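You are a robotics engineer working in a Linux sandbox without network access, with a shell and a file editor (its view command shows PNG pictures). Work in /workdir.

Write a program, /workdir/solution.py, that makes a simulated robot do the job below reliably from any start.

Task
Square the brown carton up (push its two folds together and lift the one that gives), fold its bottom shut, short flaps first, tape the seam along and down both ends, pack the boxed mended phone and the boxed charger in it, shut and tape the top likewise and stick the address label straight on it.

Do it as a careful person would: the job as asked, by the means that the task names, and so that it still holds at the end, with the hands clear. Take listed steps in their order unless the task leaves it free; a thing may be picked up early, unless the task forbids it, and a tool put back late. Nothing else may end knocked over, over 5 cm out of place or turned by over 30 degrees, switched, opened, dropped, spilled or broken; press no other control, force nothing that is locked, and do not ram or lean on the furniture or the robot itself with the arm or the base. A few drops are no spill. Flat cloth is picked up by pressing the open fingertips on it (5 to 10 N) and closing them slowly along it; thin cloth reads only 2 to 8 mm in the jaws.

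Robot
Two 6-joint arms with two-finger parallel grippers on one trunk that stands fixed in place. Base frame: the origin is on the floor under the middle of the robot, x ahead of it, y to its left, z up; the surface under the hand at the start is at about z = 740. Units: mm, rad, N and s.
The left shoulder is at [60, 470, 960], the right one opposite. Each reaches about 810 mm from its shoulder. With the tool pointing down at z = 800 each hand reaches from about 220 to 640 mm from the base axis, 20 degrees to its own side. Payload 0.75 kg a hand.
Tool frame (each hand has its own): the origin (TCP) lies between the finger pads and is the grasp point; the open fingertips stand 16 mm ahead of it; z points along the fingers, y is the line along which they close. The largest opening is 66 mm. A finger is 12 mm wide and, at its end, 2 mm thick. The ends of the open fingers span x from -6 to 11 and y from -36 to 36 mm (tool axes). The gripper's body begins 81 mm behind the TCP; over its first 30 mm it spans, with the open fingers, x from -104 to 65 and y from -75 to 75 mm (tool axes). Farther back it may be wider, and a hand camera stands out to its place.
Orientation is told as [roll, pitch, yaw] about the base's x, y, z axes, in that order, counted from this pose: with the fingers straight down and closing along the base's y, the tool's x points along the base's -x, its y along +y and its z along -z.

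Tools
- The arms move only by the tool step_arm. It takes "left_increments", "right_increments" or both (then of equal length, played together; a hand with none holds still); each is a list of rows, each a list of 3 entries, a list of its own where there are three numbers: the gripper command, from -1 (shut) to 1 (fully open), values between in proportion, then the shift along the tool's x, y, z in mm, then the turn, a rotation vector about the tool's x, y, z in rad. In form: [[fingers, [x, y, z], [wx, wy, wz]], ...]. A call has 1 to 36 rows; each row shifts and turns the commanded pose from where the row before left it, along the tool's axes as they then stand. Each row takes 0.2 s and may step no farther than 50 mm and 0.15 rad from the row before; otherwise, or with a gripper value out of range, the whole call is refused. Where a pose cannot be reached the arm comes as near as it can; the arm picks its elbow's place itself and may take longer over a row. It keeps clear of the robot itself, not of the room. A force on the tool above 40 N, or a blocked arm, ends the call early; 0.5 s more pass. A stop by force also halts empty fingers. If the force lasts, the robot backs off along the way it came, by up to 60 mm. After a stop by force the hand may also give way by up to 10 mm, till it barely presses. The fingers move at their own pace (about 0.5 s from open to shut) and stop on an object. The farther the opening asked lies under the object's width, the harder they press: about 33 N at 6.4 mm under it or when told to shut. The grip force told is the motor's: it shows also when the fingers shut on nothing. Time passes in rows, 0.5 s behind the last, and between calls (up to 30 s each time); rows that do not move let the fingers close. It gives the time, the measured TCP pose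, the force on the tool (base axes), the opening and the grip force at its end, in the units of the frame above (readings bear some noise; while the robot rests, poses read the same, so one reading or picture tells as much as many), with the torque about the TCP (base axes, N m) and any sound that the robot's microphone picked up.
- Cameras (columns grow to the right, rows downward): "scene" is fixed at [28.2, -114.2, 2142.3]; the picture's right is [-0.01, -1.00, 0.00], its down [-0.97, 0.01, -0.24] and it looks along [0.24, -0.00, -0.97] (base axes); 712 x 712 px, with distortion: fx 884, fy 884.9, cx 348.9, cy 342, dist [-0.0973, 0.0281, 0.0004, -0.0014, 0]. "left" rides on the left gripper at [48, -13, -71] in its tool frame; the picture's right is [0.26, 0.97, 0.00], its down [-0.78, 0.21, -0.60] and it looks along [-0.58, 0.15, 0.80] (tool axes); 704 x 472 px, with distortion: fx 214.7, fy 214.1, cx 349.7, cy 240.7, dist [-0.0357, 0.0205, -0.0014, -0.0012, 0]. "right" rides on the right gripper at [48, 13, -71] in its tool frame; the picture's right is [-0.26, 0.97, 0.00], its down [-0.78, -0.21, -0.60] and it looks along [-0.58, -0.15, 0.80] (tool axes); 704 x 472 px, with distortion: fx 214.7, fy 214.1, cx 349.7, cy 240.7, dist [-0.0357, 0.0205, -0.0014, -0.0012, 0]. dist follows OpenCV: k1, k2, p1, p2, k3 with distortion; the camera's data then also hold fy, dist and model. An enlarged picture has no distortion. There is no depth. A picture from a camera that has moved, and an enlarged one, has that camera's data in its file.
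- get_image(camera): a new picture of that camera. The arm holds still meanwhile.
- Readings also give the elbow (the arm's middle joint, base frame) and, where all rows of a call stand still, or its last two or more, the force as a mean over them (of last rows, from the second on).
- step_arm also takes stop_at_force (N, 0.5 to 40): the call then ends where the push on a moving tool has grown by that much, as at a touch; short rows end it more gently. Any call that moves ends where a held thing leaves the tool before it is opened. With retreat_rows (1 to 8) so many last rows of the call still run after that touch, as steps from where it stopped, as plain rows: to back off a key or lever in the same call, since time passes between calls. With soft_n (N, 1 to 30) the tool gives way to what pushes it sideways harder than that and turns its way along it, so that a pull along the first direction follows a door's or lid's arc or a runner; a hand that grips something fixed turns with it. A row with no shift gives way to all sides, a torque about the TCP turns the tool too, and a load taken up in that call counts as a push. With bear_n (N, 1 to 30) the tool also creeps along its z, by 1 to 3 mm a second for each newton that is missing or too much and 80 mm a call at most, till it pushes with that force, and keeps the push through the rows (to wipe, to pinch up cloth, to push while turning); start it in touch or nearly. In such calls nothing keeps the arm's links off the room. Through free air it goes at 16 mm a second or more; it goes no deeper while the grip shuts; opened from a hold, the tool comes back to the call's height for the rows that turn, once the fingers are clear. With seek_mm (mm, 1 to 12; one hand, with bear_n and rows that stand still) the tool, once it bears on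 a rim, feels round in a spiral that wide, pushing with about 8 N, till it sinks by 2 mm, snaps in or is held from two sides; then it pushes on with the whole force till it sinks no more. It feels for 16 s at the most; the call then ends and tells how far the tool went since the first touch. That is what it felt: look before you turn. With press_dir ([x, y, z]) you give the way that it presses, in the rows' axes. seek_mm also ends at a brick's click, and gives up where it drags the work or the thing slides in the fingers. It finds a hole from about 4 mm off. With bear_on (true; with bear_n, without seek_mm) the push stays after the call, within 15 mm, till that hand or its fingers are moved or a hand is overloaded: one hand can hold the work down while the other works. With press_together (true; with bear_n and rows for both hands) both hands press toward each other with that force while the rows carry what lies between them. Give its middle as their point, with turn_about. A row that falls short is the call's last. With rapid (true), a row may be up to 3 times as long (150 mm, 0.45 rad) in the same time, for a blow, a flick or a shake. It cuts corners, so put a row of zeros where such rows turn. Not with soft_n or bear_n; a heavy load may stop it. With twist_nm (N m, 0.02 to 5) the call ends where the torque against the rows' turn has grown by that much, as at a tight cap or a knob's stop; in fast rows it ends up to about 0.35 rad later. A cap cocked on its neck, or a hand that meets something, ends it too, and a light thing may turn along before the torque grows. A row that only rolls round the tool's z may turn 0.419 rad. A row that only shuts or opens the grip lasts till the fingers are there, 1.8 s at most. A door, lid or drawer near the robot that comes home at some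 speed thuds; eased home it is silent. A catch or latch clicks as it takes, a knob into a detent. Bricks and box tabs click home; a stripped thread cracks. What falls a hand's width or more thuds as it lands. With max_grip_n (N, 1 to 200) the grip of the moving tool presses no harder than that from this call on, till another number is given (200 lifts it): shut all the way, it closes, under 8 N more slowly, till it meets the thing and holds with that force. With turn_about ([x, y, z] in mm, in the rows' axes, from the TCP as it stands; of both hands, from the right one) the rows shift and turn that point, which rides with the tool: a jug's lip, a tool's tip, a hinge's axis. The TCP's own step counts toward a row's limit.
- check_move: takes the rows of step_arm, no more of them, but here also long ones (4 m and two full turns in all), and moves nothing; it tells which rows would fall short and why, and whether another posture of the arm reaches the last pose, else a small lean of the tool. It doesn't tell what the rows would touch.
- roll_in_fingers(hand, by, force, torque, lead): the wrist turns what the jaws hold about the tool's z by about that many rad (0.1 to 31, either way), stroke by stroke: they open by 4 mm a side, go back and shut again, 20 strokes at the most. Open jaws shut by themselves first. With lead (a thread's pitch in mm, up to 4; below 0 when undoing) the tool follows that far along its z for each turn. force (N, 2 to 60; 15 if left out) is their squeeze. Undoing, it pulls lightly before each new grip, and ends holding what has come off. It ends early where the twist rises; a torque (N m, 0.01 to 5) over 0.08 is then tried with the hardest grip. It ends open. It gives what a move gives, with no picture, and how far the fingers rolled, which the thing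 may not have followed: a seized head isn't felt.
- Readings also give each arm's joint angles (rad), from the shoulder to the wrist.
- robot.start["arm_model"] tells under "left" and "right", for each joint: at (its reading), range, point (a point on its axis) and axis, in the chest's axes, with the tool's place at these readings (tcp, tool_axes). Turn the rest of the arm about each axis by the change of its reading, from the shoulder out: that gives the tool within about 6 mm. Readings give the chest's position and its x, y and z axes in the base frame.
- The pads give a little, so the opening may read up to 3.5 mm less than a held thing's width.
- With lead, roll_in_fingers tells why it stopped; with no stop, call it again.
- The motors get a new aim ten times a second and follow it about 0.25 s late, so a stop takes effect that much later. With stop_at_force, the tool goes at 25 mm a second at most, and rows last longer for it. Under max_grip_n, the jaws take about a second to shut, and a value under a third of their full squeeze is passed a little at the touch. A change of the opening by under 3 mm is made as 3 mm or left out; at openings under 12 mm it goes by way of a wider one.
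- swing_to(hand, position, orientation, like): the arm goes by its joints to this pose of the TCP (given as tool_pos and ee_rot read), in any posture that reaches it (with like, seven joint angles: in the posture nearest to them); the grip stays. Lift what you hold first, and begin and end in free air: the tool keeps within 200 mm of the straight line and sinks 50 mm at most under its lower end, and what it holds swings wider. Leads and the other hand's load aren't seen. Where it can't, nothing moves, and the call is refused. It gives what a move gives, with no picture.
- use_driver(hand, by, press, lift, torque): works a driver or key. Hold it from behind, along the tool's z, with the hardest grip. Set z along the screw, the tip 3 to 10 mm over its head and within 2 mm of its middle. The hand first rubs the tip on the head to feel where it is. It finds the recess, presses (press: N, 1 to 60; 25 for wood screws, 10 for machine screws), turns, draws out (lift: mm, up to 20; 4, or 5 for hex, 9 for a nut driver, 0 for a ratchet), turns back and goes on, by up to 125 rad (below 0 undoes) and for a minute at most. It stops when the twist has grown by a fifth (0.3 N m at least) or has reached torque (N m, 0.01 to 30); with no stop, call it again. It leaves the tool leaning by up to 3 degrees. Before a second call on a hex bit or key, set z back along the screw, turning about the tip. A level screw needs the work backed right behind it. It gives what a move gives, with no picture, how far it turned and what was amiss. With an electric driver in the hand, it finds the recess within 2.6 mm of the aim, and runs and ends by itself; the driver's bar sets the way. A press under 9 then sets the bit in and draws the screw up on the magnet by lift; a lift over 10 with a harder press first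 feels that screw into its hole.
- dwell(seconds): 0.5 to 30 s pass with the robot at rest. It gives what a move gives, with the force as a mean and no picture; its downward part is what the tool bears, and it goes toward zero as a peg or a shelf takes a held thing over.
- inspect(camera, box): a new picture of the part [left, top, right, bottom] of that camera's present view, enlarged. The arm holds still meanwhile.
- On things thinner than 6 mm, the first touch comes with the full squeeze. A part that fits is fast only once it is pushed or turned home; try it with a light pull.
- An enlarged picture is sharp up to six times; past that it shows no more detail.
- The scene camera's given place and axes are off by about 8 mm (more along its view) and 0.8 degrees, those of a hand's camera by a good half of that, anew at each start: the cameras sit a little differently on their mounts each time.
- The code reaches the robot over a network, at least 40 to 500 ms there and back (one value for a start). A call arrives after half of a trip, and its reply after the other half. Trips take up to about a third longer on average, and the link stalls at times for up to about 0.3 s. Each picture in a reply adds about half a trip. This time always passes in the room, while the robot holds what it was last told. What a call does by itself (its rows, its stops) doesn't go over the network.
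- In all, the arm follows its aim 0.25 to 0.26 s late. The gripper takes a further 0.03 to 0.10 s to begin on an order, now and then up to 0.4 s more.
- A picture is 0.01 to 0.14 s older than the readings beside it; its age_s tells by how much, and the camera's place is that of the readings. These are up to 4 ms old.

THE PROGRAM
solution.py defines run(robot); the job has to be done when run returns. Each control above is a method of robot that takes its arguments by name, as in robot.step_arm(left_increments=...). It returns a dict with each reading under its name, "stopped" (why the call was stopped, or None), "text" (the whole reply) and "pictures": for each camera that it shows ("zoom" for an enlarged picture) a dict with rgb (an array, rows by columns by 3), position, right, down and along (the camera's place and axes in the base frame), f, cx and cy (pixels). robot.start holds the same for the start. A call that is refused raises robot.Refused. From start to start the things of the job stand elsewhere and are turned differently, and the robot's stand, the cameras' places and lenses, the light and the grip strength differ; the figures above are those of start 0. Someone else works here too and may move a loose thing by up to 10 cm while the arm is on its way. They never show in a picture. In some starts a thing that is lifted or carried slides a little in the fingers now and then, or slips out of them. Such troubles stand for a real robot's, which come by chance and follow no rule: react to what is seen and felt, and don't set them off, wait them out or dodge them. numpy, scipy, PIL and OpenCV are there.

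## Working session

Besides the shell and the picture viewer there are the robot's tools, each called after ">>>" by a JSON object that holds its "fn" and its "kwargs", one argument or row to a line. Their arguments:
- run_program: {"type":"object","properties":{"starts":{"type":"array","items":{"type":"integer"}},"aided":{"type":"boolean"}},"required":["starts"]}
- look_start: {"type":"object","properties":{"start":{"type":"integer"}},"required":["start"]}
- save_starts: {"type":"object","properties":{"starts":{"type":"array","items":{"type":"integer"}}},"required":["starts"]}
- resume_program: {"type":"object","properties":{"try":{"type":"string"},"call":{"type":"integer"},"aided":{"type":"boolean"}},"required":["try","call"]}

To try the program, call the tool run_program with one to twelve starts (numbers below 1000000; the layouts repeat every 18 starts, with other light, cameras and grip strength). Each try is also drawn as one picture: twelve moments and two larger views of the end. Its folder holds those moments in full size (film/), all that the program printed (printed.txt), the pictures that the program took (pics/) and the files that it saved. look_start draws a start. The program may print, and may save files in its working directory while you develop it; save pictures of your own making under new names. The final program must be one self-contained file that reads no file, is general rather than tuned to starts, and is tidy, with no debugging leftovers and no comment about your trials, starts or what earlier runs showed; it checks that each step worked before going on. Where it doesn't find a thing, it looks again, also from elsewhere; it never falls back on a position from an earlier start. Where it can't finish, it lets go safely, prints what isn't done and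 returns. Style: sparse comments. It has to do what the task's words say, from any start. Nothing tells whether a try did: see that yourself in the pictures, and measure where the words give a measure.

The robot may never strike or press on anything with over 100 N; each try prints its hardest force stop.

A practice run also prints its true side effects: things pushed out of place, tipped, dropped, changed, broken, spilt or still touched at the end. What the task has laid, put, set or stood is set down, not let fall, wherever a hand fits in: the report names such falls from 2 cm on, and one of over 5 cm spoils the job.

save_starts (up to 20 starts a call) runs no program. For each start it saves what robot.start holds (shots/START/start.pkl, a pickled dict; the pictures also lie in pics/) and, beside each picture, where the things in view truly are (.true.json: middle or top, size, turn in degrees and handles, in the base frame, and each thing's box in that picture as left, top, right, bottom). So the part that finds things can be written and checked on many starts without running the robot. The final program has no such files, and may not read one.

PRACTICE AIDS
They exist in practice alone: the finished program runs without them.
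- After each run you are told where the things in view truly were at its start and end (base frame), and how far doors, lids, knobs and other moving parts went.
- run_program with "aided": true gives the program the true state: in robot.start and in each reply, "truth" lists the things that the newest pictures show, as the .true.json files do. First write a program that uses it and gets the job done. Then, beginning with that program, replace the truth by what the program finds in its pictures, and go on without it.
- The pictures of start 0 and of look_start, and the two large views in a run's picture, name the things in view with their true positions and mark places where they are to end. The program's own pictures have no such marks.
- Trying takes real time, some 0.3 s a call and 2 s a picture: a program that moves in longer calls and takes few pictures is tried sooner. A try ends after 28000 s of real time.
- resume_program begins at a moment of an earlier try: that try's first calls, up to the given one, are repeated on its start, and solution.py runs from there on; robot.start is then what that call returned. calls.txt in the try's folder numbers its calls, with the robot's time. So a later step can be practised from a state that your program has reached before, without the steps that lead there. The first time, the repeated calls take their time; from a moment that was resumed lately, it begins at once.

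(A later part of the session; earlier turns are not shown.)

```bash
cd /workdir && ls && wc -l src/*.py && cat b.sh && cat src/a_base.py
```

```text
__pycache__
b.sh
dev
mont.py
pics
runs
shots
solution.py
src
start0
   507 src/a_base.py
   171 src/b_cal.py
   323 src/c_things.py
   246 src/d_plan.py
   164 src/e_fit.py
   375 src/f_sight.py
   636 src/g_job.py
  2422 total
#!/bin/bash
# ./b.sh [-r RUN STEP] [python assignments]   builds the practice program
cd /workdir; R="RESUME=None"
if [ "$1" = -r ]; then
  f=$(find runs/$2* -name "mark_$3.pkl" | head -1)
  R=$(python3 -c "
import base64,pickle,sys,zlib
b=open('$f','rb').read();print('RESUME=%r'%base64.b64encode(zlib.compress(b)));print('$f call',pickle.loads(b)[1],file=sys.stderr)")
  shift 3
fi
(cat src/*.py dev/harness.py; echo "$R"; echo "UNTIL=99;SHOW=()"; for a in "$@"; do echo "$a"; done) > solution.py; python3 -m py_compile solution.py; date
"""Erect, tape, pack and label the brown carton. Units: mm, N, degrees (joints: rad)."""
from collections import namedtuple
from contextlib import suppress
from copy import copy
from itertools import product

import cv2
import numpy as np
from scipy.optimize import least_squares
from scipy.spatial.transform import Rotation


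class Failed(Exception):
    """A step did not work."""


class Refused(Failed):
    """The robot did not begin a move."""


# ---------------------------------------------------------------- geometry

X, Y, Z = np.eye(3)
ZERO = np.zeros(3)
TABLE = 740.0
TIP = 16.0

Pose = namedtuple('Pose', 'p R grip push', defaults=(None, ZERO))
Box = namedtuple('Box', 'centre R half')


def vec(*a):
    return np.array(a, float)


def norm(v):
    return np.linalg.norm(v, axis=-1)


def unit(v):
    return v / norm(v)[..., None]


def cos_sin(deg):
    return np.cos(np.radians(deg)), np.sin(np.radians(deg))


def heading(deg):
    return vec(*cos_sin(deg), 0)


def azimuth(v):
    return np.degrees(np.arctan2(v[1], v[0]))


def wrap(a, period=360):
    return (a + period / 2) % period - period / 2


def across(v):
    return vec(-v[1], v[0], 0)


def from_rotvec(w):
    return cv2.Rodrigues(np.array(w, float))[0]


def rotvec(R):
    return Rotation.from_matrix(R).as_rotvec()


def turn(axis, deg):
    return from_rotvec(axis * np.radians(deg))


def lean(towards, deg):
    c, s = cos_sin(deg)
    return towards * s - Z * c


def hand(along, closing, mount):
    """Tool axes from the fingers' direction, their closing line and the side of the mount."""
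    z = unit(along)
    y = unit(closing - z * (closing @ z))
    x = vec(y[1] * z[2] - y[2] * z[1], y[2] * z[0] - y[0] * z[2], y[0] * z[1] - y[1] * z[0])
    sign = 1 if x @ mount < 0 else -1
    return np.array([x * sign, y * sign, z]).T


def tip(point, R, grip=None, push=ZERO):
    return Pose(point - R[:, 2] * TIP, R, grip, push)


def moved(pose, shift):
    return Pose(pose.p + shift, pose.R, pose.grip)


def flat_box(x, y, az, length, width, top):
    return Box(vec(x, y, (TABLE + top) / 2), turn(Z, az), vec(length, width, top - TABLE) / 2)


def gaps_to(boxes, balls):
    """Least distance of balls (..., n, 4) to each box."""
    out = []
    for box in boxes:
        d = np.abs((balls[..., :3] - box.centre) @ box.R) - box.half
        out.append((norm(np.maximum(d, 0)) + np.minimum(d.max(-1), 0) - balls[..., 3]).min(-1))
    return np.stack(out, -1)


# -------------------------------------------------------------- kinematics

SIDES = ('left', 'right')
SHOULDER = {'left': vec(60, 470, 960), 'right': vec(60, -470, 960)}
JOINTS = [0, 1, 3, 4, 5, 6]
JOINT_SIGN = {'left': vec(-1, 1, 1, -1, 1, -1), 'right': np.ones(6)}
LOW = vec(-3.054, -1.815, 0.36, -3.054, -1.832, -3.054)
HIGH = vec(3.054, 1.221, 3.106, 3.054, 2.199, 3.054)
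UPPER_ARM, FOREARM, HAND = vec(59.55, 0, 300), 300.0, 199.8
DOWN = np.diag([-1.0, 1, -1])


def spin(axis, angle):
    i, j = (axis + 1) % 3, (axis + 2) % 3
    R = np.zeros(np.shape(angle) + (3, 3))
    R[..., axis, axis] = 1
    R[..., i, i] = R[..., j, j] = np.cos(angle)
    R[..., j, i] = np.sin(angle)
    R[..., i, j] = -R[..., j, i]
    return R


def chain(side, q):
    """Tool place and axes, elbow, wrist and joint axes."""
    frames = [spin(2, q[..., 0])]
    for k, axis in enumerate((1, 1, 2, 1, 2), 1):
        frames.append(frames[-1] @ spin(axis, q[..., k]))
    elbow = SHOULDER[side] + frames[1] @ UPPER_ARM
    wrist = elbow + frames[2][..., 2] * FOREARM
    axes = [R[..., k] for R, k in zip(frames, (2, 1, 1, 2, 1, 2))]
    return wrist + axes[5] * HAND, frames[5], elbow, wrist, axes


def forward(side, q):
    return chain(side, q)[:2]


def inverse(side, p, R):
    """Joint angles for both wrist postures; out of reach, the elbow is stretched."""
    w = p - R[..., 2] * HAND - SHOULDER[side]
    upper, offset = norm(UPPER_ARM), np.arctan2(UPPER_ARM[0], UPPER_ARM[2])
    bend = np.arccos(np.clip((norm(w) ** 2 - upper ** 2 - FOREARM ** 2) / (2 * upper * FOREARM), -1, 1))
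    q0 = np.arctan2(w[..., 1], w[..., 0])
    q1 = (np.arctan2(norm(w[..., :2]), w[..., 2]) - offset
          - np.arctan2(FOREARM * np.sin(bend), upper + FOREARM * np.cos(bend)))
    M = np.swapaxes(spin(2, q0) @ spin(1, q1 + bend + offset), -1, -2) @ R
    q = np.stack([q0, q1, bend + offset, np.arctan2(M[..., 1, 2], M[..., 0, 2]),
                  np.arccos(np.clip(M[..., 2, 2], -1, 1)), np.arctan2(M[..., 2, 1], -M[..., 2, 0])], -1)
    return np.array([q, wrap(q * vec(1, 1, 1, 1, -1, 1) + vec(0, 0, 0, 1, 0, 1) * np.pi, 2 * np.pi)])


def nearest(postures, near):
    postures = near + wrap(postures - near, 2 * np.pi)
    return postures[np.abs(postures - near).sum(1).argmin()]


def joint_margin(q):
    return np.minimum(np.minimum(q - LOW, HIGH - q).min(-1), np.abs(q[..., 4]) + 0.1)


def joint_torques(side, q, weight=0.0, push=ZERO, point=ZERO):
    """Torques from the links' own weight, and from a load and a push at a point of the tool."""
    p, R, elbow, wrist, axes = chain(side, q)
    axes = np.array(axes)
    pivots = np.array([SHOULDER[side]] * 2 + [elbow] + [wrist] * 3)

    def torque(place, force):
        return (np.cross(place - pivots, force) * axes).sum(1) / 1000

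    links = ((7.85, (SHOULDER[side] + elbow) / 2, 2), (8.83, (elbow + wrist) / 2, 3), (8.83, wrist + R[:, 2] * 90, 6))
    own = sum(torque(place, -Z * n) * (np.arange(6) < carriers) for n, place, carriers in links)
    return own, torque(p + R @ point * 0.38, -Z * weight) + torque(p + R @ point, -push)


def sag(side, q, *load):
    """Where the soft joints come to rest off their aim, after falling and after rising."""
    own, extra = joint_torques(side, q, *load)
    return (vec(36, 154, 50, 60, 70, 50) + own * vec(0, 35, 28, 120, 65, 0) + extra * vec(40, 75, 50, 90, 100, 100)) / 1e4, \
        (-vec(34, 85, 133, 40, 50, 50) + own * vec(0, 15, 30, 110, 60, 0) + extra * vec(40, 20, 30, 120, 100, 100)) / 1e4


def hand_balls(gap):
    fingers = [(0, s * (gap / 2 + y), z, r) for s in (-1, 1)
               for y, z, r in ((1, 10, 7), (5, -5, 12), (9, -25, 19), (13, -50, 27))]
    rail = [(0, y, -88, 24) for y in (-58, -30, 0, 30, 58)]
    rest = [(42, 0, -84, 30), (-87, 0, -116, 38), (-45, 0, -120, 32)] + [(0, 0, z, 42) for z in (-125, -160, -200)]
    return np.array(fingers + rail + rest, float)


class Arm:
    """One arm: its calibration, its readings and what it was last told."""

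    def __init__(self, side):
        self.side = side
        self.offsets, self.shift = np.zeros(6), ZERO
        self.rising = np.full(6, 0.5)
        self.empty()

    def empty(self):
        self.weight, self.point, self.load = 0.0, Z * TIP, None

    def read(self, reply):
        def value(name):
            return np.array(reply[f'{self.side}_{name}'], float)

        self.told = value('tool_pos'), Rotation.from_euler('xyz', value('ee_rot')).as_matrix() @ DOWN
        self.q = nearest(inverse(self.side, *self.told), value('joint angles')[JOINTS] * JOINT_SIGN[self.side])
        self.p, self.R = self.forward(self.q)
        self.force, self.torque, self.gap = value('contact_force'), value('ft_torque'), float(value('finger_gap'))

    def forward(self, q):
        p, R = forward(self.side, q + self.offsets)
        return p + self.shift, R

    def inverse(self, pose, near):
        return nearest(inverse(self.side, pose.p - self.shift, pose.R) - self.offsets, near)

    def reach(self, pose, near):
        """Joint angles within their stops; where that needs it, the hand leans about its working point."""
        def miss(q):
            p, R = self.forward(q)
            return np.r_[p - pose.p + (R - pose.R) @ self.point, 40 * rotvec(pose.R.T @ R)]

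        q = self.inverse(pose, near)
        if (q < LOW).any() or (q > HIGH).any():
            q = least_squares(miss, np.clip(q, LOW + 0.1, HIGH - 0.1), bounds=(LOW, HIGH)).x
        if norm(miss(q)) > 9 or np.abs(q - near).max() > 0.5:
            raise Failed(f'the {self.side} arm cannot reach {pose.p.round()}')
        return q

    def along(self, way):
        """Joint angles along a way, for both wrist postures."""
        q = inverse(self.side, np.array([w.p for w in way]) - self.shift, np.array([w.R for w in way]))
        return np.unwrap(q - self.offsets, axis=1)

    def balls(self, q, grip=None, load=None):
        p, R, elbow, wrist, _ = chain(self.side, q + self.offsets)
        own = hand_balls(33 * ((self.aim.grip if grip is None else grip) + 1))
        if load is not None:
            own = np.vstack([hand_balls(45), load])
        t = np.linspace(0, 0.86, 7)[:, None]
        elbow, wrist = elbow[..., None, :], wrist[..., None, :]
        centres = np.concatenate([own[:, :3] @ np.swapaxes(R, -1, -2) + p[..., None, :], elbow + (wrist - elbow) * t,
                                  elbow + (SHOULDER[self.side] - elbow) * t[1:5]], -2) + self.shift
        radii = np.r_[own[:, 3], [38] * 7, [45] * 4]
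        return np.concatenate([centres, np.broadcast_to(radii[:, None], centres.shape[:-1] + (1,))], -1)

    def strain(self, q):
        """The torque on the shoulder, which gives way at about 12.5 N m."""
        p, R, elbow, wrist, axes = chain(self.side, q)
        places = zip((3.92, 8.34, 4.41, 8.83, self.weight), (SHOULDER[self.side], elbow, wrist, wrist + R[..., 2] * 90, p))
        return (np.cross(sum(n * (place - SHOULDER[self.side]) for n, place in places), -Z) * axes[1]).sum(-1) / 1000

    def lag(self):
        """How far the working point is from where it was sent."""
        return self.p + self.R @ self.point - self.aim.p - self.aim.R @ self.point


# ------------------------------------------------------------------ motion

PARK = {'left': vec(0.55, -0.8, 2.0, 0, 1.5, 0), 'right': vec(-0.55, -0.8, 2.0, 0, 1.5, 0)}
LEVER = vec(550, 500, 400, 150, 220, 110)
PLATFORM = Box(vec(-200, 0, 783), np.eye(3), vec(377, 700, 50))
TABLE_TOP = Box(vec(500, 0, TABLE - 100), np.eye(3), vec(900, 1500, 100))


class Rig:
    """Moves the arms, making up for the give in their joints and keeping them off known things."""

    def __init__(self, robot):
        self.robot = robot
        self.arm = {side: Arm(side) for side in SIDES}
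        self.boxes, self.hull = {'platform': PLATFORM}, TABLE_TOP
        self.heard = ''
        self.read(robot.start)
        for arm in self.arm.values():
            arm.command, arm.aim, arm.q_aim = arm.told, Pose(arm.p, arm.R, 1.0), arm.q

    def read(self, reply):
        if 'left_tool_pos' in reply:
            for arm in self.arm.values():
                arm.read(reply)
        self.heard += f" {reply.get('heard') or ''}"
        return reply

    def call(self, name, **arguments):
        try:
            return self.read(getattr(self.robot, name)(**arguments))
        except self.robot.Refused as refusal:
            raise Refused(f'{name} was refused: {refusal}')

    def hears(self, sound):
        """Whether the sound was heard since the last time of asking."""
        heard, self.heard = self.heard, ''
        return sound in heard

    def dwell(self, seconds):
        self.call('dwell', seconds=seconds)

    def fingers(self, side, grip, force=200):
        arm = self.arm[side]
        arm.aim = arm.aim._replace(grip=grip)
        self.call('step_arm', max_grip_n=force, **{side + '_increments': [[grip, [0, 0, 0], [0, 0, 0]]]})
        return arm.gap

    def swing(self, side, q):
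        arm = self.arm[side]
        p, R = forward(side, q)
        like = np.zeros(7)
        like[JOINTS] = q * JOINT_SIGN[side]
        reply = self.call('swing_to', hand=side, position=p.tolist(), like=like.tolist(),
                          orientation=Rotation.from_matrix(R @ DOWN).as_euler('xyz').tolist())
        arm.rising = np.clip(0.5 + (q - arm.q_aim) / 0.002, 0, 1)
        arm.command, arm.aim, arm.q_aim = (p, R), Pose(*arm.forward(q), arm.aim.grip), q
        self.check(reply, [side])

    def check(self, reply, sides):
        if reply['stopped']:
            for side, arm in self.arm.items():
                if side in sides or arm.aim.push.any():
                    arm.command, arm.aim, arm.q_aim = None, Pose(arm.p, arm.R, arm.aim.grip), arm.q
            raise Failed(reply['stopped'])

    def rows(self, side, path):
        """For each pose of a path: the row to send, and the arm's state after it."""
        arm = self.arm[side]
        q, rising, (p, R) = arm.q_aim, arm.rising, arm.command
        out = []
        for pose in path:
            before, q = q, arm.reach(pose, q)
            rising = np.clip(rising + (q - before) / 0.002, 0, 1)
            after_fall, after_rise = sag(side, q, arm.weight, pose.push, arm.point)
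            p_next, R_next = forward(side, q - after_fall - (after_rise - after_fall) * rising)
            shift, twist = R.T @ (p_next - p), rotvec(R.T @ R_next)
            shift, twist = shift * 49.9 / max(49.9, norm(shift)), twist * 0.1499 / max(0.1499, norm(twist))
            p, R = p + R @ shift, R @ from_rotvec(twist)
            out.append(([float(pose.grip), shift.tolist(), twist.tolist()], ((p, R), pose, q, rising)))
        return out

    def play(self, paths, **options):
        for side in paths:
            if self.arm[side].command is None:
                self.swing(side, self.arm[side].q)
        rows = {side: self.rows(side, path) for side, path in paths.items()}
        size = 4 if any(self.arm[side].weight > 3 for side in paths) else 36
        for i in range(0, min(map(len, rows.values())), size):
            parts = {side: rows[side][i:i + size] for side in rows}
            reply = self.call('step_arm', **{side + '_increments': [row for row, _ in part]
                                             for side, part in parts.items()}, **options)
            self.check(reply, paths)
            for side, part in parts.items():
                arm = self.arm[side]
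                arm.command, arm.aim, arm.q_aim, arm.rising = part[-1][1]

    def follow(self, ways, step=30, twist=0.11, **options):
        """Straight moves through each hand's poses; the hands keep in time with each other."""
        paths = {side: [self.arm[side].aim] for side in ways}
        joints = {side: self.arm[side].q_aim for side in ways}
        for goals in zip(*ways.values()):
            legs = {side: (paths[side][-1], goal) for side, goal in zip(ways, goals)}
            count = max(max(norm(b.p - a.p) / step, norm(rotvec(a.R.T @ b.R)) / twist, norm(b.push - a.push) / 4, 1)
                        for a, b in legs.values())
            for _ in range(4):
                parts = {side: between(a, b, int(np.ceil(count))) for side, (a, b) in legs.items()}
                angles = {side: [joints[side]] for side in ways}
                for side, part in parts.items():
                    for pose in part:
                        angles[side].append(self.arm[side].inverse(pose, angles[side][-1]))
                jump = max(np.abs(np.diff(q, axis=0)).max() for q in angles.values())
                if jump < 0.2:
                    break
                count = np.ceil(count) * min(jump / 0.17, 2)
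            for side in ways:
                paths[side] += parts[side]
                joints[side] = angles[side][-1]
        self.play({side: path[1:] for side, path in paths.items()}, **options)

    def go(self, side, *way, **options):
        self.follow({side: way}, **options)

    def both(self, *pairs, **options):
        self.follow(dict(zip(SIDES, zip(*pairs))), **options)

    def glide(self, goals):
        """Moves in a straight line of the joint angles."""
        for count in range(2, 200):
            t = np.linspace(0, 1, count + 1)[:, None]
            lines = {side: self.arm[side].q_aim * (1 - t) + q * t for side, q in goals.items()}
            poses = {side: self.arm[side].forward(q) for side, q in lines.items()}
            if (all(np.abs(q[1] - q[0]).max() < 0.14 for q in lines.values()) and
                    all(norm(np.diff(p, axis=0)).max() < 38 and norm(rotvec(R[1:] @ R[:-1].transpose(0, 2, 1))).max() < 0.12
                        for p, R in poses.values())):
                break
        self.play({side: [Pose(p, R, self.arm[side].aim.grip) for p, R in zip(*poses[side])][1:] for side in goals})

    def clearance(self, side):
        arm, other = self.arm[side], self.arm[SIDES[side == 'left']]
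        obstacle = other.balls(other.q_aim, load=other.load)
        boxes = [TABLE_TOP, self.hull, *self.boxes.values()]

        def gaps(q):
            balls = arm.balls(q, load=arm.load)
            apart = norm(balls[..., None, :3] - obstacle[:, :3]) - balls[..., None, 3] - obstacle[:, 3]
            return np.concatenate([gaps_to(boxes, balls), np.stack([apart.min((-1, -2)), 100 * (12 - arm.strain(q))], -1)], -1)
        return gaps

    def route(self, side, goal, margin):
        """Joint angles to pass on a free way to the goal, if there is one."""
        arm, gaps = self.arm[side], self.clearance(side)
        start = arm.q_aim
        ends = [(q, gaps(q) - 3) for q in (start, goal)]

        def free(a, b):
            stops = [a] + wrist_flip(a, b) + [b]
            q = np.vstack([np.linspace(i, j, int(norm((j - i) * LEVER) / 14) + 2) for i, j in zip(stops, stops[1:])])
            need = np.min([gap + margin / 200 * norm((q - end) * LEVER)[:, None] for end, gap in ends], 0)
            need = np.minimum(need, margin)
            return all((gaps(q[k::4]) >= need[k::4]).all() for k in range(min(4, len(q))))

        def shortened(way):
            k = next(k for k in range(len(way) - 1, 0, -1) if k == 1 or free(way[0], way[k]))
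            return [way[k]] + (shortened(way[k:]) if k < len(way) - 1 else [])

        for rise in (0, 40, 90, 140):
            poses = between(*[Pose(*arm.forward(q)) for q in (start, goal)], 4)
            way = [arm.inverse(moved(pose, Z * rise), start + (goal - start) * t)
                   for pose, t in zip([Pose(*arm.forward(start))] + poses, np.linspace(0, 1, 5))]
            way = [start] + way * (rise > 0) + [goal]
            if (not rise or joint_margin(np.array(way[1:-1])).min() > 0.05) and all(map(free, way, way[1:])):
                return shortened(way)
        random = np.random.default_rng(0)
        trees, found = ([[start]], [[goal]]), []
        for i in range(900):
            k = i % 2
            branch = trees[k][random.integers(len(trees[k]))]
            if random.random() < 0.5:
                p, R = arm.forward(branch[-1])
                p = p + random.normal(0, 50, 3) + Z * random.uniform(0, 130) - R[:, 2] * random.uniform(0, 90)
                q = arm.inverse(Pose(p, R), branch[-1])
            else:
                q = branch[-1] + ((goal, start)[k] - branch[-1]) * random.random() + random.normal(0, 130, 6) / LEVER
            if joint_margin(q) < 0.05 or abs(q[4]) < 0.3 or not free(branch[-1], q):
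                continue
            trees[k].append(branch + [q])
            other = min(trees[1 - k], key=lambda b: norm((b[-1] - q) * LEVER))
            if free(q, other[-1]):
                found.append((branch + [q] + other[::-1])[::1 - 2 * k])
            if len(found) > 2 or found and i > 200:
                break
        return found and shortened(min(found, key=lambda w: norm(np.diff(w, axis=0) * LEVER).sum()))

    def travel(self, side, goal):
        arm = self.arm[side]
        if arm.command is not None and np.abs(goal - arm.q_aim).max() < 1e-3:
            return
        way = self.route(side, goal, 30) or self.route(side, goal, 15) or self.route(side, goal, 4)
        if not way:
            raise Failed(f'no free way for the {side} arm')
        for q in way:
            flip = wrist_flip(arm.q_aim, q)
            if flip:
                self.glide({side: flip[0]})
                self.swing(side, flip[1])
            self.glide({side: q})
        with suppress(Refused):  # brings the robot's own aim back in line with ours
            self.swing(side, goal)

    def enter(self, side, way):
        """Goes to a way's first pose, in a posture from which all of the way is in reach."""
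        arm = self.arm[side]
        q = max(arm.along(way), key=lambda q: min(joint_margin(q).min(), 0.25) - 0.01 * np.abs(q[0] - arm.q_aim).sum())
        q = list(map(arm.reach, way, q))
        if way[0].grip is not None and way[0].grip != arm.aim.grip and arm.load is None:
            self.fingers(side, way[0].grip)
        self.travel(side, q[0])

    def enter_both(self, pairs):
        for side, way in zip(SIDES, zip(*pairs)):
            self.enter(side, way)

    def park(self, *sides):
        for side in sides or SIDES:
            self.travel(side, PARK[side])


def wrist_flip(a, b):
    """Rows cannot take the wrist through its stretched pose: the ends of a swing through it, if the way needs one."""
    if a[4] * b[4] >= 0:
        return []
    q = a + (b - a) * a[4] / (a[4] - b[4])
    return [q + vec(0, 0, 0, 0, 0.25, 0) * np.sign(end[4]) for end in (a, b)]


def between(a, b, count):
    twist = rotvec(a.R.T @ b.R)
    return [Pose(a.p + (b.p - a.p) * t, a.R @ from_rotvec(twist * t), a.grip if b.grip is None else b.grip,
                 a.push + (b.push - a.push) * t) for t in np.arange(1, count + 1) / count]
```

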